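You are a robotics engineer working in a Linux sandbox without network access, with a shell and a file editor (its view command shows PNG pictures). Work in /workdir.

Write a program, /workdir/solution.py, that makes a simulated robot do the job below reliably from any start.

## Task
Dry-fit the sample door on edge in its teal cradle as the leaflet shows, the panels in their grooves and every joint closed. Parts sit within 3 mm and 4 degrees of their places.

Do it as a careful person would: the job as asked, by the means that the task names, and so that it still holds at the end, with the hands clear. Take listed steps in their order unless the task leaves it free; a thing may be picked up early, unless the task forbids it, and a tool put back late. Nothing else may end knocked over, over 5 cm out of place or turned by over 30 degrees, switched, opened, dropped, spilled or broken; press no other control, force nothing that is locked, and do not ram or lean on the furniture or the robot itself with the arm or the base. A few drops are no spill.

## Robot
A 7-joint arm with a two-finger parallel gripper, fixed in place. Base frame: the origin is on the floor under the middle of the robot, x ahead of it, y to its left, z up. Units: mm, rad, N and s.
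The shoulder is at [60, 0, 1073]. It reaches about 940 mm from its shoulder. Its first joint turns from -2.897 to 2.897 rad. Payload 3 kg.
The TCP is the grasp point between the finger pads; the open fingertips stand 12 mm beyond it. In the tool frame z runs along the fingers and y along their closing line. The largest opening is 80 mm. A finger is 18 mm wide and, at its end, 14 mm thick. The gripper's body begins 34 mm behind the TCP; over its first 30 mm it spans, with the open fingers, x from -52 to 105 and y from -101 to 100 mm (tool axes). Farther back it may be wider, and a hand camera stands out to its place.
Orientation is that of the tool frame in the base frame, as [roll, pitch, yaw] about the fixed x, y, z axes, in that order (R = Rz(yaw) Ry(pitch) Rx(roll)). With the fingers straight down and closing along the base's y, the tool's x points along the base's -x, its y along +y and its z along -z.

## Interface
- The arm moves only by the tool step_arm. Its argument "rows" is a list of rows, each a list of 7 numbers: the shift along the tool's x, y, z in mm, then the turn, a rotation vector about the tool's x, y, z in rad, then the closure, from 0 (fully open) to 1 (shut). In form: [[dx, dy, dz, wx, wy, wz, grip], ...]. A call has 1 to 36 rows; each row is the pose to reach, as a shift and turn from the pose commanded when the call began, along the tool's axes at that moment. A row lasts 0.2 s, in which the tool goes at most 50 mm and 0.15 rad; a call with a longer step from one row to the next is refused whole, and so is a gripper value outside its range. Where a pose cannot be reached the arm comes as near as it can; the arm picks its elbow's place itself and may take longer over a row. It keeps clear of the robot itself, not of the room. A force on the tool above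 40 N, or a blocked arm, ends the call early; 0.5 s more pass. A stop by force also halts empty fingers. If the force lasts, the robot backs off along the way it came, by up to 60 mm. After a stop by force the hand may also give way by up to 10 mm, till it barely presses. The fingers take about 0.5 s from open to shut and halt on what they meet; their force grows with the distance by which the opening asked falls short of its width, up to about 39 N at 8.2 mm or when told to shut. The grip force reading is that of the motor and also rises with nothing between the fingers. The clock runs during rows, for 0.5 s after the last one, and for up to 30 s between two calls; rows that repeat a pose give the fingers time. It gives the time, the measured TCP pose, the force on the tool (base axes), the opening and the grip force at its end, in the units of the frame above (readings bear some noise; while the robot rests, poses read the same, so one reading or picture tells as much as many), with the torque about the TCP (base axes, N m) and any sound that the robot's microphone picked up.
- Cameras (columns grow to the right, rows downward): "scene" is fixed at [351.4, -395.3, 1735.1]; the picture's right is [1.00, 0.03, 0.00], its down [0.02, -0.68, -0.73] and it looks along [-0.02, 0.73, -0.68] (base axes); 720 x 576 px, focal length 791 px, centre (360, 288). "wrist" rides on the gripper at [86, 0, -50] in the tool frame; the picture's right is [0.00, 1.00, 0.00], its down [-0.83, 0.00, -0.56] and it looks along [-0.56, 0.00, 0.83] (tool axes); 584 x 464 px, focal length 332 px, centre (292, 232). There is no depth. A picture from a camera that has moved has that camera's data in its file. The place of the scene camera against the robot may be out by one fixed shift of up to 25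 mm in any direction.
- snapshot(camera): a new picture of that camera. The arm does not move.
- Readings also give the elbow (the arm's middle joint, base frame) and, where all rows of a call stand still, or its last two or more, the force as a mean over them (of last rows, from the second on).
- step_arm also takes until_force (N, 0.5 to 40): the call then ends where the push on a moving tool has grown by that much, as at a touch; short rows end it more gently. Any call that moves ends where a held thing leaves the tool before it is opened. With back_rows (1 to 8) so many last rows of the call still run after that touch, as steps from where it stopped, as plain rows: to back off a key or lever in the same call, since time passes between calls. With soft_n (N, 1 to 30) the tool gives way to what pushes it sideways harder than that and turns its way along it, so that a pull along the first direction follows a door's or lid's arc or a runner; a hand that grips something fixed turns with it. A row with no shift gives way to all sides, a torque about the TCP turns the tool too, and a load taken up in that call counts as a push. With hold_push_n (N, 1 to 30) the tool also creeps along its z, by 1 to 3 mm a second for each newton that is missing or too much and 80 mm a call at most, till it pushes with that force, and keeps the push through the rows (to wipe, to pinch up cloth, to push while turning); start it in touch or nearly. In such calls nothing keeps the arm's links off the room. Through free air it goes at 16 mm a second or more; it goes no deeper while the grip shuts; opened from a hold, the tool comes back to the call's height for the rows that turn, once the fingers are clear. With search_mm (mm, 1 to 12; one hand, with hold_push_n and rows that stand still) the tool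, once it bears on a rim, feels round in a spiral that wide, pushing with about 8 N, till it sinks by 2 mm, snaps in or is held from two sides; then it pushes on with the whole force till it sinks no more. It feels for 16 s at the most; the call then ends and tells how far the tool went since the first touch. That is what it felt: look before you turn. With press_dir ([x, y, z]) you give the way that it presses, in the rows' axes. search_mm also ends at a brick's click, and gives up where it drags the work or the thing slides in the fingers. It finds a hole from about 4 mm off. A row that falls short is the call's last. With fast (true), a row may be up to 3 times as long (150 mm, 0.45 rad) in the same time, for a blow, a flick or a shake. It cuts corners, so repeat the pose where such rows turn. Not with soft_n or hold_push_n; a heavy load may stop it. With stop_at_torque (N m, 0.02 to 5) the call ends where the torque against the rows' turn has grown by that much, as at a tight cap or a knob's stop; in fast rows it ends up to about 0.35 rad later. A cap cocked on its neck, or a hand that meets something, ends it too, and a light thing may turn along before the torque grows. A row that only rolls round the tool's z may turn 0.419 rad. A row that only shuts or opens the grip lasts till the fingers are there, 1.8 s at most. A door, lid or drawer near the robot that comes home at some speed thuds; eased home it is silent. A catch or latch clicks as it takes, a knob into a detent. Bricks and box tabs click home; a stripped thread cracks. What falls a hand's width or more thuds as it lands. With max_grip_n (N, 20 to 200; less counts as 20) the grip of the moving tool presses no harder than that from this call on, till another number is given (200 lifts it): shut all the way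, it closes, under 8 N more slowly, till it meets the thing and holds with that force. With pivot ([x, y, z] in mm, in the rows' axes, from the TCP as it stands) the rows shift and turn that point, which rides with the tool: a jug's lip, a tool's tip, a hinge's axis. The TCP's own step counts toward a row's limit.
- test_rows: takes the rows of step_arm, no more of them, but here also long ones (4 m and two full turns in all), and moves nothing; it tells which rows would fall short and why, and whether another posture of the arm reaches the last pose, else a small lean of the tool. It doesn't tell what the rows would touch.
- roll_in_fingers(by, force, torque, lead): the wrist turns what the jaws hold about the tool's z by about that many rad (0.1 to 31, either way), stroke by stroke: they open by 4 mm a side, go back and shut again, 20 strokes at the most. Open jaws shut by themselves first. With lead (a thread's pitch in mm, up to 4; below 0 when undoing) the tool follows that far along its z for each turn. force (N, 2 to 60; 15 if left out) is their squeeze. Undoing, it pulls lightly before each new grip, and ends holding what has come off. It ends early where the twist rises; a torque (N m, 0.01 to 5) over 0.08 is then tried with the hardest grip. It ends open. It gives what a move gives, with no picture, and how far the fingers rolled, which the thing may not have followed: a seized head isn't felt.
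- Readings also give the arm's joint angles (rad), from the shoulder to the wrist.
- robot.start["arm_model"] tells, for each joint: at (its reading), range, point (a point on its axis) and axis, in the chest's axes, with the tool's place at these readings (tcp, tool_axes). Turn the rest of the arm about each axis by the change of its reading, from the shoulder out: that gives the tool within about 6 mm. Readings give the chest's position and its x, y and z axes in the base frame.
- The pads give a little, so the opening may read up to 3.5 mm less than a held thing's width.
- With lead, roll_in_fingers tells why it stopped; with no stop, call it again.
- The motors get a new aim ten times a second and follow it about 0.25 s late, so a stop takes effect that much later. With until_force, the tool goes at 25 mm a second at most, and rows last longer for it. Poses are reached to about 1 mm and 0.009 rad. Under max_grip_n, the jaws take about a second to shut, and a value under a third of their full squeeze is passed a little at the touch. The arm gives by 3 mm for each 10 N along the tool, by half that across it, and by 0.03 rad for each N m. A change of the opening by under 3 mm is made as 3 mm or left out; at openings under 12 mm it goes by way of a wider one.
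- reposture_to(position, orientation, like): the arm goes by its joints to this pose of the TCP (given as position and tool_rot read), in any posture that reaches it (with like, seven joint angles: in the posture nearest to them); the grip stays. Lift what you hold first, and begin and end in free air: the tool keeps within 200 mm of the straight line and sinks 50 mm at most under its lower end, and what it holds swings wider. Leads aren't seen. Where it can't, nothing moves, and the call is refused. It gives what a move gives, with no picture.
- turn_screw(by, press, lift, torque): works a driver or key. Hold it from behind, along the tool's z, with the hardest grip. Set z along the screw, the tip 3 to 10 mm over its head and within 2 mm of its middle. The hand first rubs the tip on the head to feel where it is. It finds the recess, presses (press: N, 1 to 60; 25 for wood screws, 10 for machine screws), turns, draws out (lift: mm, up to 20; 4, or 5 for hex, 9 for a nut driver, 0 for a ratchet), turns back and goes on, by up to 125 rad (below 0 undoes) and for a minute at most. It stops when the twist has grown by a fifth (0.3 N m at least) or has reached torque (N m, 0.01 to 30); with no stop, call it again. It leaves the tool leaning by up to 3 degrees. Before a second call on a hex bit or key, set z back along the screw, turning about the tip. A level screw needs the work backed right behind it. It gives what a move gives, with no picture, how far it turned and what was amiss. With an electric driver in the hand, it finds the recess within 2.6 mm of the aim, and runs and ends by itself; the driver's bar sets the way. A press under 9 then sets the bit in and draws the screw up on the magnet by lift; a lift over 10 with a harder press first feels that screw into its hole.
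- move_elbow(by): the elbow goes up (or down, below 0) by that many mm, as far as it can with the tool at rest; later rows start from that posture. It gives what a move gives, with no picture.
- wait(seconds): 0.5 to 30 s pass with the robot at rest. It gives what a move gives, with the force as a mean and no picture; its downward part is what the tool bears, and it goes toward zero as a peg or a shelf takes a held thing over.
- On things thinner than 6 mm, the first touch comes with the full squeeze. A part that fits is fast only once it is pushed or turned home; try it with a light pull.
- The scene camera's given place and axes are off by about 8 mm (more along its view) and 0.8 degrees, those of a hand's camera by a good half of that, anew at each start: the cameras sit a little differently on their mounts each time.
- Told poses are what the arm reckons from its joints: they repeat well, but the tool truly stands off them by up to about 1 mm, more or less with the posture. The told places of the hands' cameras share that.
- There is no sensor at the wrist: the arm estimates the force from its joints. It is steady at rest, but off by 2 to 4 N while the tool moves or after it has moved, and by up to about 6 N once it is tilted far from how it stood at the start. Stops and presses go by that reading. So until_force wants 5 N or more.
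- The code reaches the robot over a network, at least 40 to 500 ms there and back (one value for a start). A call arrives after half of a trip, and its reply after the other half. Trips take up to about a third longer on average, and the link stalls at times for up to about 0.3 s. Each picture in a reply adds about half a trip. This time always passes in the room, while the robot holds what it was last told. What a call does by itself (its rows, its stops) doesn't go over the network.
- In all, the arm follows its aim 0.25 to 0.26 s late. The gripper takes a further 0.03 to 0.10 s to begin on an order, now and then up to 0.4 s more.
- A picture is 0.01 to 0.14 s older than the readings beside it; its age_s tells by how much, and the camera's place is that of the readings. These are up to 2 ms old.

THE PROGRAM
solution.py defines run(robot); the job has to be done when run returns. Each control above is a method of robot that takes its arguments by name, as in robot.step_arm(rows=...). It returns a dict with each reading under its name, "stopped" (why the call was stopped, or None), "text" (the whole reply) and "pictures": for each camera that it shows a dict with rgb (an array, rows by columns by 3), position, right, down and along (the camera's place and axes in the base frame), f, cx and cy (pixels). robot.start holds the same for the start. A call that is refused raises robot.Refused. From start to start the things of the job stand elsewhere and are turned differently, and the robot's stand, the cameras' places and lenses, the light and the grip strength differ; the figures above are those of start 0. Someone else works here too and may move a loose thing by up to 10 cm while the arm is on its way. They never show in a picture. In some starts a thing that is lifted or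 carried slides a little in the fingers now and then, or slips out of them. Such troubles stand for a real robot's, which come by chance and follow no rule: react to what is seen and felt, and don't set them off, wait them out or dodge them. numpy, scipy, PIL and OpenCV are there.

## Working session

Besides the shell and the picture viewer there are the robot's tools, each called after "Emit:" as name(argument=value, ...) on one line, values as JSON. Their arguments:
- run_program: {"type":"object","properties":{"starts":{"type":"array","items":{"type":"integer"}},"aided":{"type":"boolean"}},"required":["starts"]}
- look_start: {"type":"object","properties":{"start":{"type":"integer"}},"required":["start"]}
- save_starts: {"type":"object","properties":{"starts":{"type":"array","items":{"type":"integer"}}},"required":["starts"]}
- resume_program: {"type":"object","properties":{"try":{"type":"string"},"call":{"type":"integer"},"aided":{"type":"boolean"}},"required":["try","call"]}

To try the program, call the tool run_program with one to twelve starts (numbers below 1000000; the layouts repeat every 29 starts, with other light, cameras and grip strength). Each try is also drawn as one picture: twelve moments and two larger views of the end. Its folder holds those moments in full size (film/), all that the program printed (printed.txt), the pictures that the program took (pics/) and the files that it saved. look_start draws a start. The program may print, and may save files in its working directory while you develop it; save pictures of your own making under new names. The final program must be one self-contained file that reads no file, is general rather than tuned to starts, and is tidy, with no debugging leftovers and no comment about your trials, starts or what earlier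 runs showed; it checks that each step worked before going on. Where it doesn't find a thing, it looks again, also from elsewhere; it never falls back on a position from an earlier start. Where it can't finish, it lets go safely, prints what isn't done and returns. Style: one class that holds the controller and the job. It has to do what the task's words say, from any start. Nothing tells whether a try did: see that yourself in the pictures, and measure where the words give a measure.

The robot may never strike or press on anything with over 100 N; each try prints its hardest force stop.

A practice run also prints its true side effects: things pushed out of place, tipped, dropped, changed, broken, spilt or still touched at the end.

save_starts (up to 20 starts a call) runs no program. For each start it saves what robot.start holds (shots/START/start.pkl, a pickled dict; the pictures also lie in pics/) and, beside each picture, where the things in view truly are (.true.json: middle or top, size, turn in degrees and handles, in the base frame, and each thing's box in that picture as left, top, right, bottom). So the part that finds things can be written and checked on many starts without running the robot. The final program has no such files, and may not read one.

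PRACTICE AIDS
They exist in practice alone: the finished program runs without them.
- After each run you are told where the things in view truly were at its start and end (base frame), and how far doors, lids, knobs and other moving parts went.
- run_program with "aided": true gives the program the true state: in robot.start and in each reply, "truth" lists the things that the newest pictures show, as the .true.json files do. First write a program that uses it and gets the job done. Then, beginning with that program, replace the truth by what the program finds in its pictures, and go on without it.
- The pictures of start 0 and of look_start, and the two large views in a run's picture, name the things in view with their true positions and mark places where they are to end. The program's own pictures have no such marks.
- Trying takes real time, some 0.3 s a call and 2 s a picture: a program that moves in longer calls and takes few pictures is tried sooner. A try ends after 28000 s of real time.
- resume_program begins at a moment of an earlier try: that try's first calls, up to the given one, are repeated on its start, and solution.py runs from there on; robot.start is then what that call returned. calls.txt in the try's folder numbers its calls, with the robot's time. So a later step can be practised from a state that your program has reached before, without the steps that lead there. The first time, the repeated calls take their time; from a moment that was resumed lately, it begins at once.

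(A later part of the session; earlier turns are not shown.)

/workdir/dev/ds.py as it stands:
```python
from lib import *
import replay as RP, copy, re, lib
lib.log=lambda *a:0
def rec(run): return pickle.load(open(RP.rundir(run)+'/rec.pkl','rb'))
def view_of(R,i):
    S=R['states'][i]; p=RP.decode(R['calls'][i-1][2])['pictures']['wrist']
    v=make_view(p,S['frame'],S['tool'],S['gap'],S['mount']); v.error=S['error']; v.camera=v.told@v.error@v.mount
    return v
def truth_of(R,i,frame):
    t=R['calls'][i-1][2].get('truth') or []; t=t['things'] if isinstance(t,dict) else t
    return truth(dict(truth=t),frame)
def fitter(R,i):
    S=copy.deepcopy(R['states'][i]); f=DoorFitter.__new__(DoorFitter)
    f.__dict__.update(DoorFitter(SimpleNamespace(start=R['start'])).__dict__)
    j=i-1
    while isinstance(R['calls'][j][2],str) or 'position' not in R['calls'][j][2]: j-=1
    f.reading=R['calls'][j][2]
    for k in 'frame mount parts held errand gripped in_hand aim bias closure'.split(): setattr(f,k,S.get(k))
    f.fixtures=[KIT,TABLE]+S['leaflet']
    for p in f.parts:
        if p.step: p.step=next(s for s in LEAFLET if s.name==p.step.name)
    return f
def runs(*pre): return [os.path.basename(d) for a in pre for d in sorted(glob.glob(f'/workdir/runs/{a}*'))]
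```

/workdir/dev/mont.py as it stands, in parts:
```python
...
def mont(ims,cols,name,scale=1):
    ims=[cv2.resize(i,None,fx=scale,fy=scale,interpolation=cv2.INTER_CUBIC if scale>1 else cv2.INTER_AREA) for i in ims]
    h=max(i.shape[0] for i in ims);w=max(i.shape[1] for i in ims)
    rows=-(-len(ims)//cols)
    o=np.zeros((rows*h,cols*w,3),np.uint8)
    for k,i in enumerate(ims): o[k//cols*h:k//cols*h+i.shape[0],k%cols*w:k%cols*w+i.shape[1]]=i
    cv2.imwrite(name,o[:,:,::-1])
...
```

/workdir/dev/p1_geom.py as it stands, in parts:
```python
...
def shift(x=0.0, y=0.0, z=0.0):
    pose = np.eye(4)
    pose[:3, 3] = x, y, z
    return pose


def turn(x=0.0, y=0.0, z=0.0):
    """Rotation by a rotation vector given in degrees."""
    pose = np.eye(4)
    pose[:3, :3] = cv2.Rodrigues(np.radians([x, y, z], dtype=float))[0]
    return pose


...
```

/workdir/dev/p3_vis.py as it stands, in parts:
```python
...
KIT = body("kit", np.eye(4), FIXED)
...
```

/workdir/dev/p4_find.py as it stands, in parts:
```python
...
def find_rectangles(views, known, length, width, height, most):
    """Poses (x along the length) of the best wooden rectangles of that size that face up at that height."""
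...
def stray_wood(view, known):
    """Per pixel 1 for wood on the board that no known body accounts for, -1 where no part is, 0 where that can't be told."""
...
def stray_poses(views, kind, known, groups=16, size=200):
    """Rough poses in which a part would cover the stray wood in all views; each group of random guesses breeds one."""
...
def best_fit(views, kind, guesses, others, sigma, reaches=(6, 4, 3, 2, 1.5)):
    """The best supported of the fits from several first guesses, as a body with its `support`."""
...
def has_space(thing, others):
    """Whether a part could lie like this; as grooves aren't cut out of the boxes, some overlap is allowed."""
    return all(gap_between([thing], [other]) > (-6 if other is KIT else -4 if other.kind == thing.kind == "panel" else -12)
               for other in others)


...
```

Emit:
run_program(starts=[136,137,138,139,140,141,142,143,144,145,146,147], aided=true)

```text
start 136: the program ran to its end; ended at 949 s after 481 calls; force stops 0; side effects: none; picture: runs/024_start136/film.png
truly, at the start (base frame, mm): door stile middle [501.0, 305.0, 754.0], turned -30.0 degrees; door stile middle [481.0, 679.0, 754.0], turned -45.0 degrees; end rail middle [11.0, 781.0, 741.0], turned 167.0 degrees; mid rail middle [56.0, 749.0, 741.0], turned 170.0 degrees; end rail middle [129.0, 668.0, 741.0], turned -113.0 degrees; door panel middle [580.0, 339.0, 796.0], turned -45.0 degrees; door panel middle [658.0, 417.0, 796.0], turned -45.0 degrees
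truly, at the end (base frame, mm): door stile middle [402.0, 600.0, 764.0], turned -45.0 degrees; door stile middle [402.0, 600.0, 919.0], turned -45.0 degrees; end rail middle [304.0, 698.0, 842.0], turned -45.0 degrees; mid rail middle [402.0, 601.0, 842.0], turned -45.0 degrees; end rail middle [499.0, 504.0, 842.0], turned 135.0 degrees; door panel middle [352.0, 650.0, 841.0], turned -45.0 degrees; door panel middle [450.0, 553.0, 841.0], turned -45.0 degrees; door cradle middle [402.0, 600.0, 777.0], turned -45.0 degrees; sample door kit board middle [403.0, 601.0, 743.0], turned -45.0 degrees
Mishap: the end rail slipped out of the fingers.
Mishap: dropped.
Mishap: the panel slipped out of the fingers.
Mishap: dropped.
The door is dry-fitted.
calls 481 real 1070 | 481 END  4

start 137: the program ran to its end; ended at 825 s after 384 calls; force stops 0; side effects: none; picture: runs/024_start137/film.png
truly, at the start (base frame, mm): door stile middle [323.0, 282.0, 742.0], turned -47.0 degrees; door stile middle [445.0, 573.0, 754.0], turned -45.0 degrees; end rail middle [165.0, 789.0, 741.0], turned -80.0 degrees; mid rail middle [-28.0, 687.0, 741.0], turned -19.0 degrees; end rail middle [284.0, 783.0, 741.0], turned 128.0 degrees; door panel middle [544.0, 233.0, 796.0], turned -45.0 degrees; door panel middle [622.0, 311.0, 796.0], turned -45.0 degrees; door cradle middle [368.0, 495.0, 777.0], turned -45.0 degrees; sample door kit board middle [368.0, 495.0, 743.0], turned -45.0 degrees
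truly, at the end (base frame, mm): door stile middle [368.0, 495.0, 764.0], turned -45.0 degrees; door stile middle [369.0, 494.0, 919.0], turned -45.0 degrees; end rail middle [270.0, 592.0, 842.0], turned -45.0 degrees; mid rail middle [367.0, 496.0, 842.0], turned -44.0 degrees; end rail middle [466.0, 398.0, 842.0], turned 135.0 degrees; door panel middle [417.0, 446.0, 841.0], turned -45.0 degrees; door panel middle [318.0, 544.0, 841.0], turned 135.0 degrees; door cradle middle [368.0, 495.0, 777.0], turned -45.0 degrees; sample door kit board middle [368.0, 495.0, 743.0], turned -45.0 degrees
Mishap: dropped.
Mishap: dropped.
The door is dry-fitted.
calls 384 real 1146 | 384 END  2

start 138: the program ran to its end; ended at 834 s after 425 calls; force stops 0; side effects: none; picture: runs/024_start138/film.png
truly, at the start (base frame, mm): door stile middle [346.0, 375.0, 754.0], turned 126.0 degrees; door stile middle [481.0, 537.0, 754.0], turned -45.0 degrees; end rail middle [301.0, 750.0, 741.0], turned 139.0 degrees; mid rail middle [195.0, 780.0, 741.0], turned -50.0 degrees; end rail middle [110.0, 558.0, 741.0], turned -108.0 degrees; door panel middle [580.0, 198.0, 796.0], turned -45.0 degrees; door panel middle [658.0, 276.0, 796.0], turned -45.0 degrees; door cradle middle [403.0, 460.0, 777.0], turned -45.0 degrees; sample door kit board middle [403.0, 460.0, 743.0], turned -45.0 degrees
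truly, at the end (base frame, mm): door stile middle [402.0, 460.0, 764.0], turned 135.0 degrees; door stile middle [404.0, 459.0, 919.0], turned -45.0 degrees; end rail middle [500.0, 362.0, 842.0], turned 135.0 degrees; mid rail middle [403.0, 460.0, 842.0], turned -45.0 degrees; end rail middle [305.0, 557.0, 842.0], turned -45.0 degrees; door panel middle [451.0, 411.0, 841.0], turned 135.0 degrees; door panel middle [354.0, 508.0, 841.0], turned 135.0 degrees; door cradle middle [403.0, 460.0, 777.0], turned -45.0 degrees; sample door kit board middle [403.0, 460.0, 743.0], turned -45.0 degrees
Mishap: the end rail is no longer where it was.
Mishap: dropped.
Mishap: dropped.
The door is dry-fitted.
calls 425 real 1297 | 425 END  3

start 139: the program ran to its end; ended at 895 s after 407 calls; force stops 0; side effects: door panel b was dropped, not set down; door panel a was dropped, not set down; picture: runs/024_start139/film.png
truly, at the start (base frame, mm): door stile middle [320.0, 325.0, 754.0], turned -38.0 degrees; door stile middle [445.0, 502.0, 754.0], turned -45.0 degrees; end rail middle [208.0, 733.0, 741.0], turned 63.0 degrees; mid rail middle [-21.0, 636.0, 741.0], turned -133.0 degrees; end rail middle [85.0, 739.0, 741.0], turned -40.0 degrees; door panel middle [544.0, 163.0, 796.0], turned -45.0 degrees; door panel middle [622.0, 240.0, 796.0], turned -45.0 degrees; door cradle middle [368.0, 424.0, 777.0], turned -45.0 degrees; sample door kit board middle [368.0, 424.0, 743.0], turned -45.0 degrees
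truly, at the end (base frame, mm): door stile middle [367.0, 425.0, 764.0], turned -45.0 degrees; door stile middle [368.0, 425.0, 919.0], turned -45.0 degrees; end rail middle [465.0, 327.0, 842.0], turned 135.0 degrees; mid rail middle [368.0, 425.0, 842.0], turned 135.0 degrees; end rail middle [270.0, 522.0, 842.0], turned -45.0 degrees; door panel middle [417.0, 375.0, 841.0], turned 135.0 degrees; door panel middle [319.0, 473.0, 841.0], turned -45.0 degrees; door cradle middle [368.0, 424.0, 777.0], turned -45.0 degrees; sample door kit board middle [368.0, 424.0, 743.0], turned -45.0 degrees
Mishap: dropped.
Mishap: dropped.
The door is dry-fitted.
calls 407 real 1131 | 407 END  2

start 140: the program ran to its end; ended at 931 s after 437 calls; force stops 0; side effects: door panel a was dropped, not set down; door panel b was dropped, not set down; picture: runs/024_start140/film.png
truly, at the start (base frame, mm): door stile middle [547.0, -320.0, 754.0], turned 45.0 degrees; door stile middle [714.0, -445.0, 754.0], turned -135.0 degrees; end rail middle [910.0, -43.0, 741.0], turned -134.0 degrees; mid rail middle [840.0, -100.0, 753.0], turned 174.0 degrees; end rail middle [812.0, -6.0, 741.0], turned 161.0 degrees; door panel middle [375.0, -544.0, 796.0], turned -135.0 degrees; door panel middle [453.0, -622.0, 796.0], turned -135.0 degrees
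truly, at the end (base frame, mm): door stile middle [636.0, -368.0, 764.0], turned 45.0 degrees; door stile middle [637.0, -368.0, 919.0], turned -135.0 degrees; end rail middle [540.0, -465.0, 842.0], turned 45.0 degrees; mid rail middle [637.0, -368.0, 842.0], turned -135.0 degrees; end rail middle [734.0, -270.0, 842.0], turned -135.0 degrees; door panel middle [589.0, -416.0, 841.0], turned 45.0 degrees; door panel middle [686.0, -319.0, 841.0], turned 45.0 degrees; door cradle middle [636.0, -368.0, 777.0], turned -135.0 degrees; sample door kit board middle [636.0, -368.0, 743.0], turned -135.0 degrees
Mishap: the mid rail slipped out of the fingers.
Mishap: dropped.
Mishap: dropped.
The door is dry-fitted.
calls 437 real 1238 | 437 END  3

start 141: the program ran to its end; ended at 492 s after 167 calls; force stops 0; side effects: none; picture: runs/024_start141/film.png
truly, at the start (base frame, mm): door stile middle [339.0, 361.0, 754.0], turned 128.0 degrees; door stile middle [516.0, 502.0, 754.0], turned -45.0 degrees; end rail middle [157.0, 529.0, 741.0], turned -132.0 degrees; mid rail middle [55.0, 631.0, 741.0], turned 31.0 degrees; end rail middle [345.0, 666.0, 741.0], turned 34.0 degrees; door panel middle [615.0, 163.0, 796.0], turned -45.0 degrees; door panel middle [693.0, 240.0, 796.0], turned -45.0 degrees; door cradle middle [438.0, 424.0, 777.0], turned -45.0 degrees; sample door kit board middle [438.0, 424.0, 743.0], turned -45.0 degrees
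truly, at the end (base frame, mm): 
Mishap: the bottom stile slipped out of the fingers.
Mishap: no bottom stile is to be seen.
Mishap: no bottom stile is to be seen.
Mishap: the bottom stile is no longer where it was.
Mishap: the fingers missed the bottom stile.
Not done: bottom stile, left end rail, left panel, mid rail, right end rail, right panel, top stile.
calls 167 real 1524 | 167 END bottom stile, left end rail, left panel, mid rail, right end rail, right panel, top stile 5

start 142: the program ran to its end; ended at 872 s after 441 calls; force stops 0; side effects: none; picture: runs/024_start142/film.png
truly, at the start (base frame, mm): door stile middle [560.0, 104.0, 754.0], turned 104.0 degrees; door stile middle [820.0, 40.0, 754.0], turned -90.0 degrees; end rail middle [623.0, 198.0, 741.0], turned 171.0 degrees; mid rail middle [553.0, 380.0, 741.0], turned 111.0 degrees; end rail middle [860.0, 303.0, 741.0], turned 118.0 degrees; door panel middle [650.0, -270.0, 796.0], turned -90.0 degrees; door panel middle [760.0, -270.0, 796.0], turned -90.0 degrees; door cradle middle [710.0, 40.0, 777.0], turned -90.0 degrees
truly, at the end (base frame, mm): door stile middle [710.0, 40.0, 764.0], turned 90.0 degrees; door stile middle [710.0, 40.0, 919.0], turned -90.0 degrees; end rail middle [710.0, -97.0, 842.0], turned 90.0 degrees; mid rail middle [710.0, 40.0, 842.0], turned -90.0 degrees; end rail middle [710.0, 178.0, 842.0], turned -90.0 degrees; door panel middle [710.0, -27.0, 841.0], turned 90.0 degrees; door panel middle [710.0, 109.0, 841.0], turned 90.0 degrees; door cradle middle [710.0, 40.0, 777.0], turned -90.0 degrees; sample door kit board middle [710.0, 40.0, 743.0], turned -90.0 degrees
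Mishap: dropped.
Mishap: dropped.
The door is dry-fitted.
calls 441 real 1226 | 441 END  2

start 143: the program ran to its end; ended at 825 s after 390 calls; force stops 0; side effects: door panel b was dropped, not set down; picture: runs/024_start143/film.png
truly, at the start (base frame, mm): door stile middle [292.0, 378.0, 754.0], turned -25.0 degrees; door stile middle [481.0, 537.0, 754.0], turned -45.0 degrees; end rail middle [284.0, 770.0, 741.0], turned 76.0 degrees; mid rail middle [74.0, 629.0, 741.0], turned 41.0 degrees; end rail middle [112.0, 517.0, 740.0], turned 149.0 degrees; door panel middle [580.0, 198.0, 796.0], turned -45.0 degrees; door panel middle [658.0, 276.0, 796.0], turned -45.0 degrees; door cradle middle [403.0, 460.0, 777.0], turned -45.0 degrees
truly, at the end (base frame, mm): door stile middle [403.0, 459.0, 764.0], turned -45.0 degrees; door stile middle [403.0, 460.0, 919.0], turned -45.0 degrees; end rail middle [500.0, 362.0, 842.0], turned 135.0 degrees; mid rail middle [403.0, 460.0, 842.0], turned -45.0 degrees; end rail middle [306.0, 557.0, 842.0], turned -45.0 degrees; door panel middle [354.0, 509.0, 841.0], turned -45.0 degrees; door panel middle [452.0, 410.0, 841.0], turned 135.0 degrees; door cradle middle [403.0, 460.0, 777.0], turned -45.0 degrees; sample door kit board middle [403.0, 460.0, 743.0], turned -45.0 degrees
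Mishap: dropped.
Mishap: dropped.
The door is dry-fitted.
calls 390 real 1206 | 390 END  2

start 144: the program ran to its end; ended at 1115 s after 503 calls; force stops 0; side effects: none; picture: runs/024_start144/film.png
truly, at the start (base frame, mm): door stile middle [238.0, 410.0, 754.0], turned -58.0 degrees; door stile middle [481.0, 537.0, 754.0], turned -45.0 degrees; end rail middle [309.0, 754.0, 741.0], turned 166.0 degrees; mid rail middle [50.0, 635.0, 741.0], turned -154.0 degrees; end rail middle [174.0, 599.0, 753.0], turned 68.0 degrees; door panel middle [580.0, 198.0, 796.0], turned -45.0 degrees; door panel middle [658.0, 276.0, 796.0], turned -45.0 degrees; door cradle middle [403.0, 460.0, 777.0], turned -45.0 degrees; sample door kit board middle [403.0, 460.0, 743.0], turned -45.0 degrees
truly, at the end (base frame, mm): door stile middle [403.0, 460.0, 764.0], turned -45.0 degrees; door stile middle [403.0, 460.0, 919.0], turned -45.0 degrees; end rail middle [501.0, 363.0, 842.0], turned 135.0 degrees; mid rail middle [403.0, 460.0, 842.0], turned 135.0 degrees; end rail middle [305.0, 557.0, 842.0], turned -45.0 degrees; door panel middle [451.0, 412.0, 841.0], turned -45.0 degrees; door panel middle [354.0, 509.0, 841.0], turned 135.0 degrees; door cradle middle [403.0, 460.0, 777.0], turned -45.0 degrees; sample door kit board middle [403.0, 460.0, 743.0], turned -45.0 degrees
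Mishap: dropped.
Mishap: dropped.
Mishap: the fingers missed the panel.
Mishap: the fingers missed the panel.
The door is dry-fitted.
calls 503 real 1381 | 503 END  4

start 145: the program ran to its end; ended at 688 s after 366 calls; force stops 0; side effects: none; picture: runs/024_start145/film.png
truly, at the start (base frame, mm): door stile middle [329.0, 456.0, 754.0], turned -45.0 degrees; door stile middle [481.0, 608.0, 754.0], turned -45.0 degrees; end rail middle [82.0, 802.0, 741.0], turned -57.0 degrees; mid rail middle [143.0, 577.0, 741.0], turned -55.0 degrees; end rail middle [104.0, 654.0, 741.0], turned 74.0 degrees; door panel middle [580.0, 269.0, 796.0], turned -45.0 degrees; door panel middle [658.0, 346.0, 796.0], turned -45.0 degrees; door cradle middle [403.0, 530.0, 777.0], turned -45.0 degrees; sample door kit board middle [403.0, 530.0, 743.0], turned -45.0 degrees
truly, at the end (base frame, mm): door stile middle [403.0, 530.0, 764.0], turned -45.0 degrees; door stile middle [404.0, 530.0, 919.0], turned -45.0 degrees; end rail middle [500.0, 433.0, 842.0], turned 135.0 degrees; mid rail middle [403.0, 531.0, 842.0], turned 135.0 degrees; end rail middle [306.0, 628.0, 842.0], turned -45.0 degrees; door panel middle [451.0, 482.0, 841.0], turned -45.0 degrees; door panel middle [354.0, 580.0, 841.0], turned -45.0 degrees; door cradle middle [403.0, 530.0, 777.0], turned -45.0 degrees; sample door kit board middle [403.0, 530.0, 743.0], turned -45.0 degrees
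Mishap: dropped.
Mishap: dropped.
The door is dry-fitted.
calls 366 real 833 | 366 END  2

start 146: the program ran to its end; ended at 877 s after 394 calls; force stops 0; side effects: none; picture: runs/024_start146/film.png
truly, at the start (base frame, mm): door stile middle [363.0, 453.0, 754.0], turned -41.0 degrees; door stile middle [516.0, 643.0, 754.0], turned -45.0 degrees; end rail middle [169.0, 671.0, 741.0], turned 48.0 degrees; mid rail middle [229.0, 613.0, 741.0], turned -54.0 degrees; end rail middle [228.0, 782.0, 741.0], turned 44.0 degrees; door panel middle [615.0, 304.0, 796.0], turned -45.0 degrees; door panel middle [693.0, 382.0, 796.0], turned -45.0 degrees
truly, at the end (base frame, mm): door stile middle [438.0, 566.0, 764.0], turned -45.0 degrees; door stile middle [438.0, 566.0, 919.0], turned -45.0 degrees; end rail middle [341.0, 662.0, 842.0], turned -45.0 degrees; mid rail middle [438.0, 567.0, 842.0], turned 135.0 degrees; end rail middle [536.0, 469.0, 842.0], turned 135.0 degrees; door panel middle [488.0, 517.0, 841.0], turned 135.0 degrees; door panel middle [389.0, 615.0, 841.0], turned -45.0 degrees; door cradle middle [438.0, 566.0, 777.0], turned -45.0 degrees; sample door kit board middle [438.0, 566.0, 743.0], turned -45.0 degrees
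Mishap: dropped.
Mishap: dropped.
The door is dry-fitted.
calls 394 real 982 | 394 END  2

start 147: the program ran to its end; ended at 801 s after 398 calls; force stops 0; side effects: door panel a was dropped, not set down; door panel b was dropped, not set down; picture: runs/024_start147/film.png
truly, at the start (base frame, mm): door stile middle [489.0, 258.0, 754.0], turned 93.0 degrees; door stile middle [720.0, 190.0, 754.0], turned -90.0 degrees; end rail middle [447.0, 531.0, 741.0], turned -76.0 degrees; mid rail middle [688.0, 518.0, 741.0], turned 77.0 degrees; end rail middle [525.0, 622.0, 741.0], turned -49.0 degrees; door panel middle [550.0, -120.0, 796.0], turned -90.0 degrees; door panel middle [660.0, -120.0, 796.0], turned -90.0 degrees; door cradle middle [610.0, 190.0, 777.0], turned -90.0 degrees; sample door kit board middle [610.0, 190.0, 743.0], turned -90.0 degrees; sample door leaflet middle [887.0, 166.0, 853.0], turned -88.0 degrees
truly, at the end (base frame, mm): door stile middle [610.0, 189.0, 764.0], turned 90.0 degrees; door stile middle [610.0, 190.0, 919.0], turned -90.0 degrees; end rail middle [610.0, 328.0, 842.0], turned -90.0 degrees; mid rail middle [610.0, 191.0, 842.0], turned 90.0 degrees; end rail middle [610.0, 52.0, 842.0], turned 90.0 degrees; door panel middle [610.0, 123.0, 841.0], turned 90.0 degrees; door panel middle [610.0, 259.0, 841.0], turned -90.0 degrees; door cradle middle [610.0, 190.0, 777.0], turned -90.0 degrees; sample door kit board middle [610.0, 190.0, 743.0], turned -90.0 degrees
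Mishap: dropped.
Mishap: dropped.
The door is dry-fitted.
calls 398 real 954 | 398 END  2
```

```bash
cd /workdir/runs; cut -c1-220 024_start141/log.txt; cd ../dev; python - <<'P'
from ds import *
R=rec('024_start141'); fr=list(R['states'].values())[0]['frame']
for i in sorted(R['states'])[1:12]:
    print(i,[(t[0],t[1].round(),round(t[2]),t[3]) for t in truth_of(R,i,fr) if 'stile' in t[0]])
P
```

```text
12 kit [0.78 5767] [-1.7 -4.2 1.4 0.21 -0.04 0.01] lea[-45 178 -11]0.84
12 stock [pan[310 -60 65]0.74 pan[311 50 64]0.80 top[0 110 21]0.85 bot[-26 -115 23]0.80 end[-237 105 9]0.80 mid[-417 -125 10]0.76 end[-273 -125 9]0.69]
12 STEP bottom stile
12 pick bottom stile 0 41 [-26 -115 22.6] [0 0 4.5 180 0 0] [0 0 32.5] 0
15 hover bottom stile 0.86 [-0.62 -0.16 0.33 -0.03 -0.01 0.05] [-25.4 -115 23]
19 gap 18.9 36.9 [-1.1 1.3 0.3]
20 lifted 18.9 [-1.1 1.5 -2.2]
23 MISHAP the bottom stile slipped out of the fingers
50 stock [pan[310 -60 65]0.80 pan[310 50 64]0.80 top[0 110 22]0.85 end[-237 105 9]0.80 mid[-417 -125 10]0.75 end[-273 -125 10]0.74]
50 STEP bottom stile
50 MISHAP no bottom stile is to be seen
75 stock [pan[310 -60 65]0.81 pan[310 50 64]0.80 top[0 110 22]0.84 end[-237 105 9]0.80 mid[-417 -125 10]0.75 end[-273 -125 10]0.72]
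75 STEP bottom stile
75 MISHAP no bottom stile is to be seen
100 stock [pan[310 -60 65]0.80 pan[310 50 64]0.79 top[0 110 22]0.83 end[-237 105 9]0.80 mid[-417 -125 10]0.74 end[-273 -125 10]0.73 bot[558 -193 8]0.47]
100 STEP bottom stile
100 pick bottom stile 0.83 46 [557.7 -193 7.5] [0 -0 -12.5 -40.5 -0 175.4] [110 -120 160] 0
104 hover bottom stile 0.35 [-0 -4.2 -0.1 0.53 -0.13 0.04] [557.7 -188.9 8]
104 MISHAP the bottom stile is no longer where it was
130 stock [pan[310 -60 65]0.81 pan[311 50 64]0.78 top[0 110 22]0.83 end[-237 105 9]0.80 mid[-417 -125 10]0.75 end[-273 -125 10]0.73 bot[501 -193 8]0.47]
130 STEP bottom stile
130 pick bottom stile 0.83 46 [501 -193.1 8.2] [0 -0 -12.5 -40.5 -0 175.4] [110 -120 160] 0
134 hover bottom stile 0.44 [-0 -3.2 0.15 -0.59 0.14 -0.1] [501 -189.9 8.4]
138 gap 0 27.2 [-2.2 1.8 -0.9]
138 MISHAP the fingers missed the bottom stile
167 stock [pan[310 -60 65]0.80 pan[310 50 64]0.79 top[0 110 22]0.84 end[-237 105 9]0.80 mid[-417 -125 10]0.75 end[-273 -125 10]0.73 bot[502 -193 8]0.48]
167 END bottom stile, left end rail, left panel, mid rail, right end rail, right panel, top stile 5
28 []
30 []
32 []
35 []
38 []
40 []
42 []
44 []
46 []
48 []
50 []
```

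View /workdir/runs/024_start141/film.png

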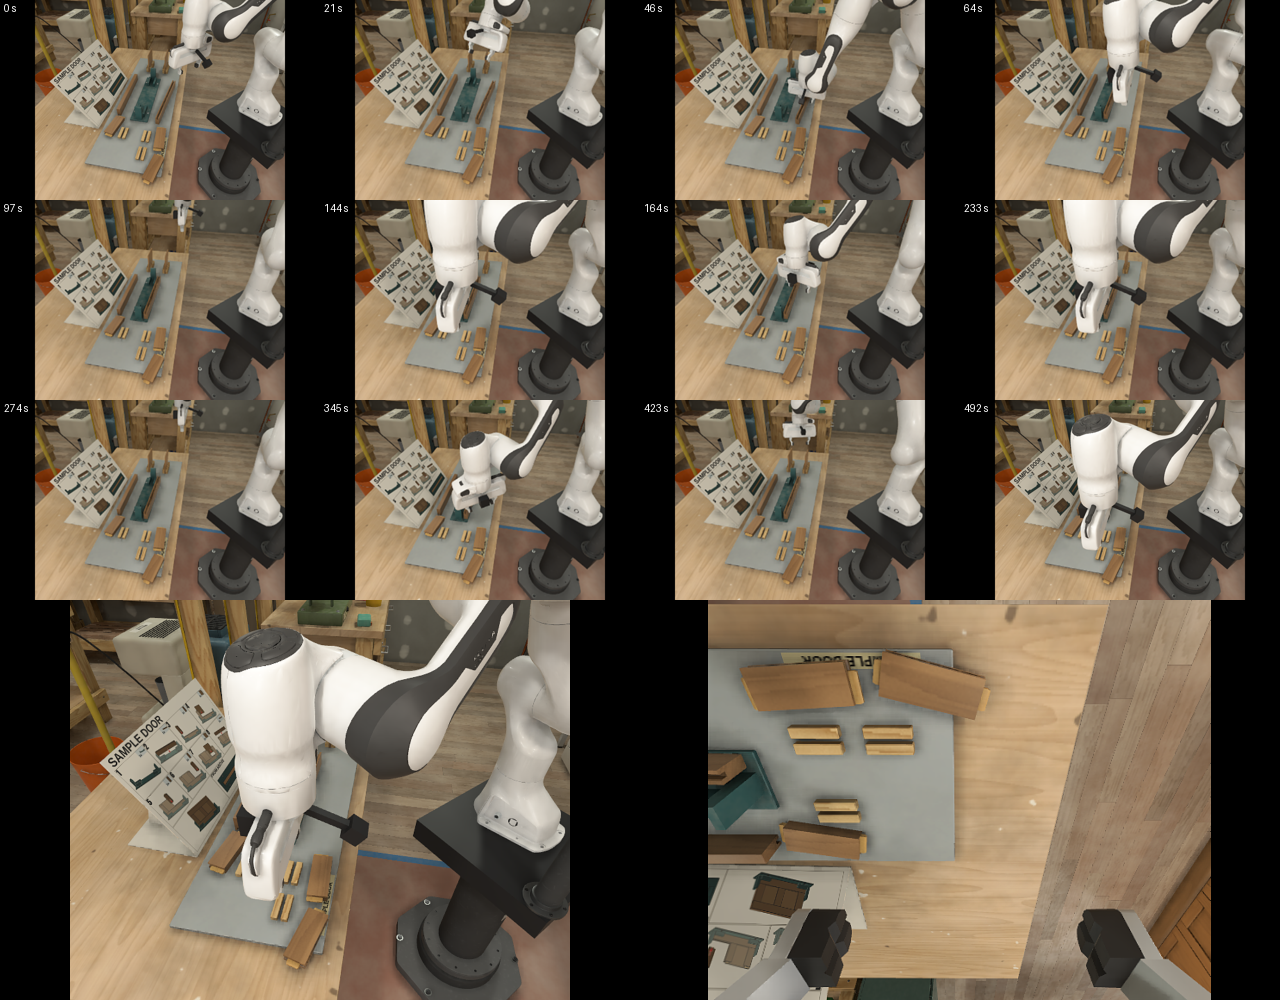

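```bash
cd /workdir/dev; cat > vw.py <<'P'
from ds import *
from mont import mont
R=rec(sys.argv[1])
mont([view_of(R,int(i)).image.clip(0,255).astype(np.uint8) for i in sys.argv[2].split(',')],int(sys.argv[3]),'/workdir/v/m.png',float(sys.argv[4]))
P
cat mont.py lib.py lostlib.py tl2.py mklost.py; python vw.py 024_start141 28,30,35,38,42,44 3 1
```

```text
import pickle,cv2,numpy as np,sys
def mont(ims,cols,name,scale=1):
    ims=[cv2.resize(i,None,fx=scale,fy=scale,interpolation=cv2.INTER_CUBIC if scale>1 else cv2.INTER_AREA) for i in ims]
    h=max(i.shape[0] for i in ims);w=max(i.shape[1] for i in ims)
    rows=-(-len(ims)//cols)
    o=np.zeros((rows*h,cols*w,3),np.uint8)
    for k,i in enumerate(ims): o[k//cols*h:k//cols*h+i.shape[0],k%cols*w:k%cols*w+i.shape[1]]=i
    cv2.imwrite(name,o[:,:,::-1])
if __name__=='__main__':
    S=pickle.load(open(sys.argv[1],'rb'))
    mont([S[int(i)]['rgb'] for i in sys.argv[2].split(',')],int(sys.argv[3]),'v/m.png',float(sys.argv[4]))
import sys,os,time,glob
os.environ.setdefault('OMP_NUM_THREADS','1')
sys.path.insert(0,'/workdir/dev')
for f in sorted(glob.glob('/workdir/dev/p[0-9]_*.py')): exec(compile(open(f).read(),f,'exec'))
from data import *
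np.set_printoptions(suppress=True,linewidth=200,precision=2)
def draw(view,things,others=[],sc=1,col=(255,0,255)):
    im=cv2.resize(view.image.clip(0,255).astype(np.uint8),None,fx=sc,fy=sc,interpolation=cv2.INTER_CUBIC)
    for t in things:
        P=apply(t.pose,SHAPES[t.kind].points);u=project(view,P)[~hidden(view,P,things+others)]
        for a in u[in_frame(view,u)]: cv2.circle(im,tuple(np.round(((a+.5)*sc-.5)*8).astype(int)),6,col,-1,cv2.LINE_AA,3)
    return im
def calib(D):
    V=[make_view(x,np.eye(4),x['tool']) for x in D['shots'][:5]]
    m=mount_from_pads(V)
    V=[make_view(x,np.eye(4),x['tool'],80,m) for x in D['shots'][:5]]
    sc,k=find_cradle(V[0],[60,0],732)
    kit=body('kit',k,[20,20,10,.01,.01,3])
    fit(V[:1],[kit],[],[10,7,5,3]);fit(V,[kit],[],[12,9,6])
    fit(V,[kit],[],[6,5,4,3,2,1.5,1.5],True,True)
    W=[make_view(x,kit.pose,inv(kit.pose)@x['tool'],80,V[0].mount) for x in D['shots']]
    for w in W: fit([w],[body('kit',np.eye(4),FIXED)],[],[5,3,2,1.5],True)
    return kit.pose,W
def truth(D,kit):
    out=[]
    for x in D['truth']:
        if x['name'] in('door stile','end rail','mid rail','door panel'):
            out.append((x['name'],apply(inv(kit),x['centre']),(x['yaw']-np.degrees(np.arctan2(kit[1,0],kit[0,0]))+180)%360-180,x['tilt']))
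    return out
def cviews(s):
    D=load(s); c=pickle.load(open(f'/workdir/dev/cache/c{s}.pkl','rb')); k=c['kit']
    W=[make_view(x,k,inv(k)@x['tool'],80,c['mount']) for x in D['shots']]
    for w,e in zip(W,c['err']): w.error=e; w.camera=w.told@e@w.mount
    return D,k,W
from ds import *
from mont import mont
CASES=pickle.load(open('cache/lost.pkl','rb'))
def case(n):
    fn=f'cache/lost{n}.pkl'
    if not os.path.exists(fn):
        c=CASES[n]; R=rec(c['run'])
        pickle.dump(dict(states={i:R['states'][i] for i in c['ids']},calls={i-1:R['calls'][i-1] for i in c['ids']},start={k:v for k,v in R['start'].items() if k!='pictures'},
            last=next(r for n_,k,r in R['calls'][:c['ids'][-1]][::-1] if not isinstance(r,str) and 'position' in r)),open(fn,'wb'))
    R=pickle.load(open(fn,'rb')); c=CASES[n]
    return c,R,[view_of(R,i) for i in c['ids']]
def crop(v,p,im=None,half=110,size=250):
    u=project(v,[p])[0]; d=apply(inv(v.camera),p)[2]; h=half*v.focal/d
    im=v.image.clip(0,255).astype(np.uint8) if im is None else im; s=im.shape[1]/v.image.shape[1]
    M=np.array([[size/2/h/s,0,size/2-u[0]*size/2/h],[0,size/2/h/s,size/2-u[1]*size/2/h]])
    return cv2.warpAffine(im,M,(size,size),flags=cv2.INTER_AREA)
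def label(im,t): return cv2.putText(np.ascontiguousarray(im),str(t),(3,14),0,.5,(255,255,0))
def known_of(c,R):
    S=R['states'][c['ids'][-1]]; S0=R['states'][c['ids'][0]]
    P=[p for p in S0['parts'] if not c['truth'] or any(np.linalg.norm(p.pose[:3,3]-t[1])<5 for t in c['truth'])]
    return copy.deepcopy(P),S['leaflet']
from lostlib import *
for n in map(int,sys.argv[1:]):
    c,R,V=case(n); S0=R['states'][c['ids'][0]]; t=time.time()
    P=copy.deepcopy(S0['parts']); fitted=[p for p in P if in_door(p)]; last=[p for p in P if not in_door(p)]
    F=find_parts(V[:5],fitted,last,.55); k=len(F)
    if len(F+fitted)<7: F=find_parts(V,fitted,last,.6,True)
    for least in (.52,.45): F+=find_parts(V,fitted+F,last,least,True)
    name_parts(V,F,fitted)
    s=''
    for j,f in enumerate(F):
        d,tr=min([(np.linalg.norm(f.pose[:3,3]-t_[1]),t_) for t_ in c['truth'] if f.kind.split()[-1] in t_[0]]+[(999,None)],key=lambda a:a[0])
        if c['truth'] and (d>3 or 'rail' in f.kind and tr[0]!=f.kind) or j>=k or 'stile' in f.kind and not upright(f): s+=f" | {f.kind}{f.pose[:3,3].round()} z{f.pose[:3,2].round(1)} d{d:.0f} s{f.support:.2f} {tr and tr[0]}"
    print(n,c['kind'],len(fitted)+len(F),f'{time.time()-t:.0f}s',s,flush=True)
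    pickle.dump(fitted+F,open(f'cache/found{n}.pkl','wb'))
# cases of a survey after a drop: (run, look ids, truth)
from ds import *
cases=[]
for run in runs('016','017','018','019'):
    try: R=rec(run); R['states']
    except Exception: continue
    L=open(RP.rundir(run)+'/log.txt').read().splitlines()
    ev=[(int(l.split()[0]),l) for l in L if 'DROPPED' in l or 'slipped' in l]
    st=[int(l.split()[0]) for l in L if l.split()[1:2]==['stock']]
    for c,l in ev:
        e=next((s for s in st if s>c),None)
        if e is None: continue
        ids=[i for i in sorted(R['states']) if c<i<=e and R['states'][i]['where'] not in('inspect','hover','check_hold')]
        if not ids: continue
        kind=re.search('(bottom stile|top stile|end rail|mid rail|panel)',l).group(1)
        fr=R['states'][ids[0]]['frame']; T={}
        for i in ids:
            for t in truth_of(R,i,fr): T[(t[0],*np.round(t[1]/8))]=t
        T=list(T.values())
        before=R['states'][max(i for i in R['states'] if i<=c)]['parts']
        new=[t for t in T if kind.split()[-1] in t[0] and not any(np.linalg.norm(p.pose[:3,3]-t[1])<6 for p in before+R['states'][ids[0]]['parts'] if kind.split()[-1] in p.kind)]
        cases.append(dict(run=run,call=c,ids=ids,kind=kind,truth=T,new=new))
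        print(len(cases)-1,run,c,kind,len(ids),[(t[1].round(),round(t[2]),t[3]) for t in new],'' if T else 'no truth')
pickle.dump(cases,open('cache/lost.pkl','wb'))
```

View /workdir/v/m.png

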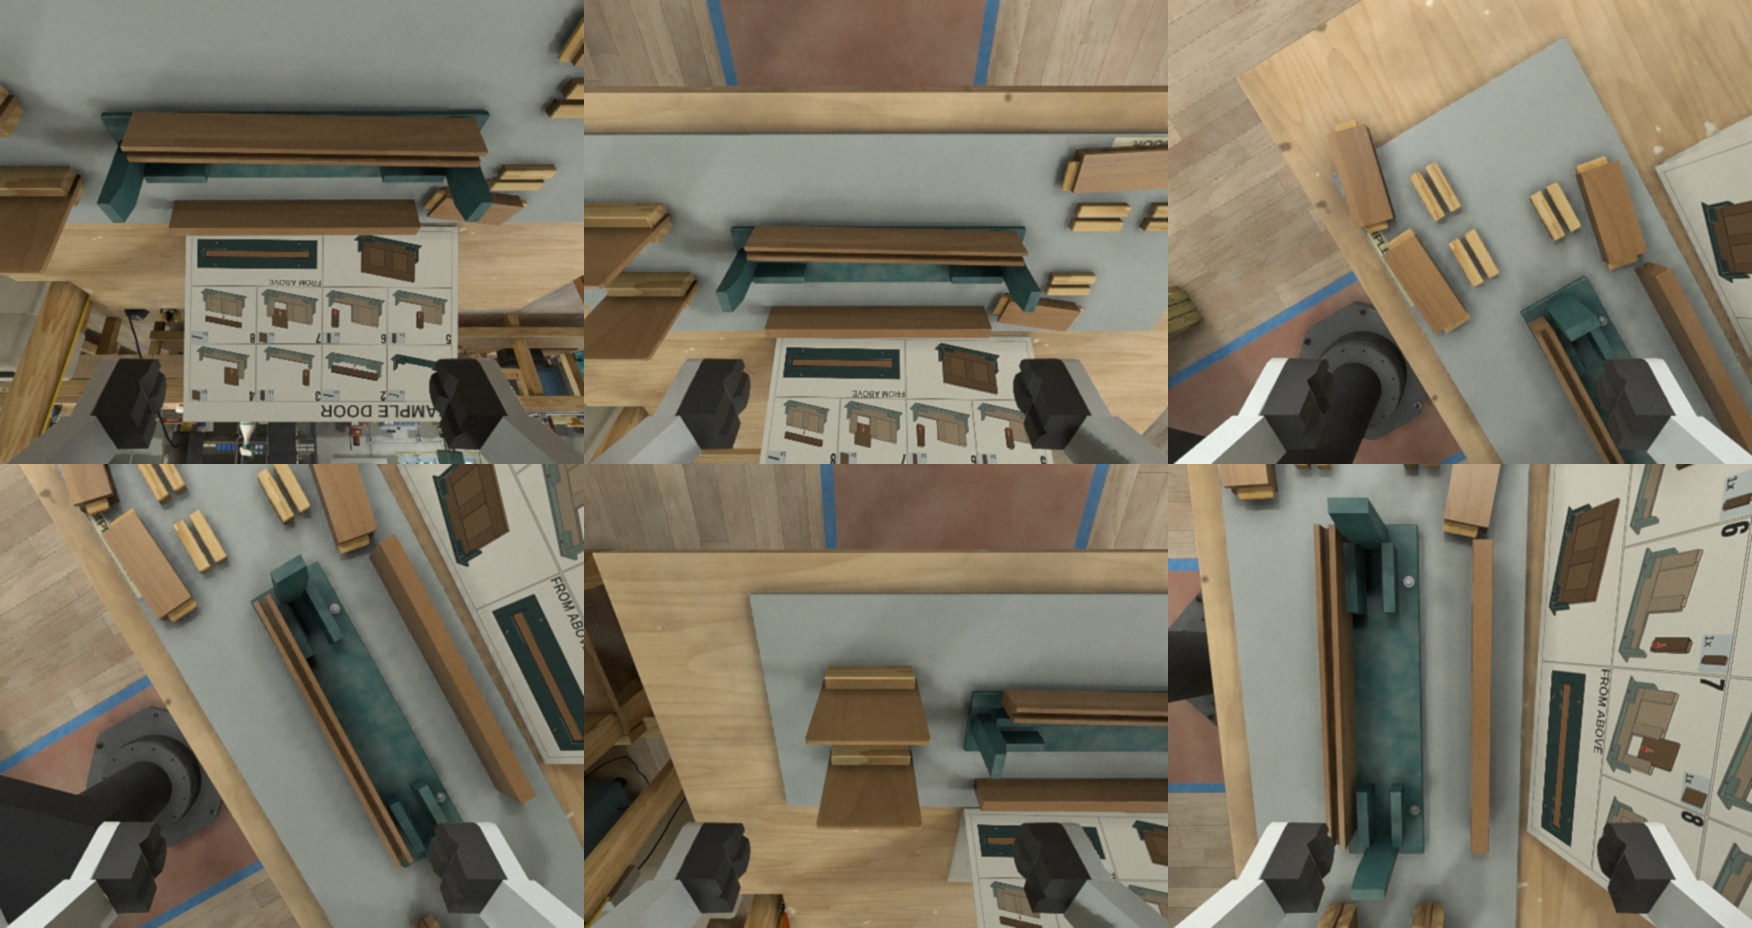

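```bash
cd /workdir/dev; cat > t41.py <<'P'
from ds import *
from mont import mont
R=rec('024_start141'); ids=[30,32,35,38,40,42,44,46,48,50]
V=[view_of(R,i) for i in ids]; S=R['states'][30]
known=[p for p in R['states'][75]['parts']]
print([(p.kind,p.pose[:3,3].round()) for p in known])
for kind in('top stile','bottom stile'):
    t=best_fit(V,kind,[shift(x,-36,32.5) for x in(-20,-10,0)],[KIT]+known,[8,6,6,4,2,2]); print(kind,t.support,t.pose[:3,3],has_space(t,[KIT]))
print([p[:3,3].round() for h in(45,33,55) for p in find_rectangles(V,known,320,19,h,4)])
P=stray_poses(V,'top stile',known); print([(p[:3,3].round(),p[2,:3].round(1)) for p in P])
for p in P[:6]:
    t=best_fit(V,'top stile',[p,p@turn(x=180),p@shift(20),p@shift(-20)],[KIT]+known,[10]*6,(12,9,6,4,3,2,1.5)); print(t.support,t.pose[:3,3],t.pose[2,:3])
mont([np.dstack([(stray_wood(v,known)*127+128).astype(np.uint8)]*3) for v in V[:9]],3,'/workdir/v/m.png',.7)
P
python t41.py
```

```text
[('panel', array([310., -60.,  65.])), ('panel', array([310.,  50.,  64.])), ('top stile', array([  0., 110.,  22.])), ('end rail', array([-237.,  105.,    9.])), ('mid rail', array([-417., -125.,   10.])), ('end rail', array([-273., -125.,   10.]))]
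top stile 0.8409786082569988 [ -9.6  -37.43  32.88] True
bottom stile 0.8161356393198221 [ -9.59 -37.45  32.87] True
[array([-12., -38.,  45.]), array([-566.,  -18.,   45.]), array([-416.,  278.,   45.]), array([-566.,  -38.,   45.]), array([-18., -36.,  33.]), array([ -6., -34.,  33.]), array([ 10., -36.,  33.]), array([ 374., -196.,   33.]), array([-10., -38.,  55.]), array([-416.,  286.,   55.]), array([318., 168.,  55.]), array([-418.,  270.,   55.])]
[(array([-18., -35.,  31.]), array([0. , 0.7, 0.7])), (array([-20., -35.,  31.]), array([0. , 0.7, 0.7])), (array([-19., -35.,  31.]), array([ 0. , -0.7, -0.7])), (array([ -7., -35.,  31.]), array([-0. , -0.7,  0.7])), (array([ -9., -35.,  30.]), array([ 0. , -0.7, -0.7])), (array([-18., -35.,  31.]), array([ 0. , -0.7, -0.7])), (array([-20., -35.,  31.]), array([-0. , -0.7,  0.7])), (array([-10., -35.,  30.]), array([0. , 0.7, 0.7])), (array([-20., -35.,  32.]), array([-0. ,  0.7, -0.7])), (array([-13., -36.,  32.]), array([ 0. , -0.7, -0.7])), (array([ -6., -34.,  28.]), array([-0. ,  0.7,  0.7])), (array([-20., -35.,  32.]), array([ 0. , -0.7, -0.7])), (array([-18., -36.,  32.]), array([-0. , -0.7,  0.7])), (array([-19., -35.,  31.]), array([0. , 0.7, 0.7])), (array([-21., -35.,  32.]), array([0. , 0.7, 0.7])), (array([-20., -35.,  31.]), array([0. , 0.7, 0.7]))]
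0.5286520592197937 [ -8.76 -34.43  31.88] [-0.    0.63  0.78]
0.5283262681150664 [ -9.11 -34.41  31.88] [-0.    0.63  0.78]
0.5217882188701501 [-12.86 -34.33  31.84] [-0.    0.63  0.78]
0.5242064509291756 [-11.23 -34.34  31.88] [-0.   -0.63  0.78]
0.5236086440291265 [-11.81 -34.32  31.85] [0.   0.63 0.78]
0.5225067775894418 [-12.97 -34.33  31.84] [-0.    0.63  0.78]
```

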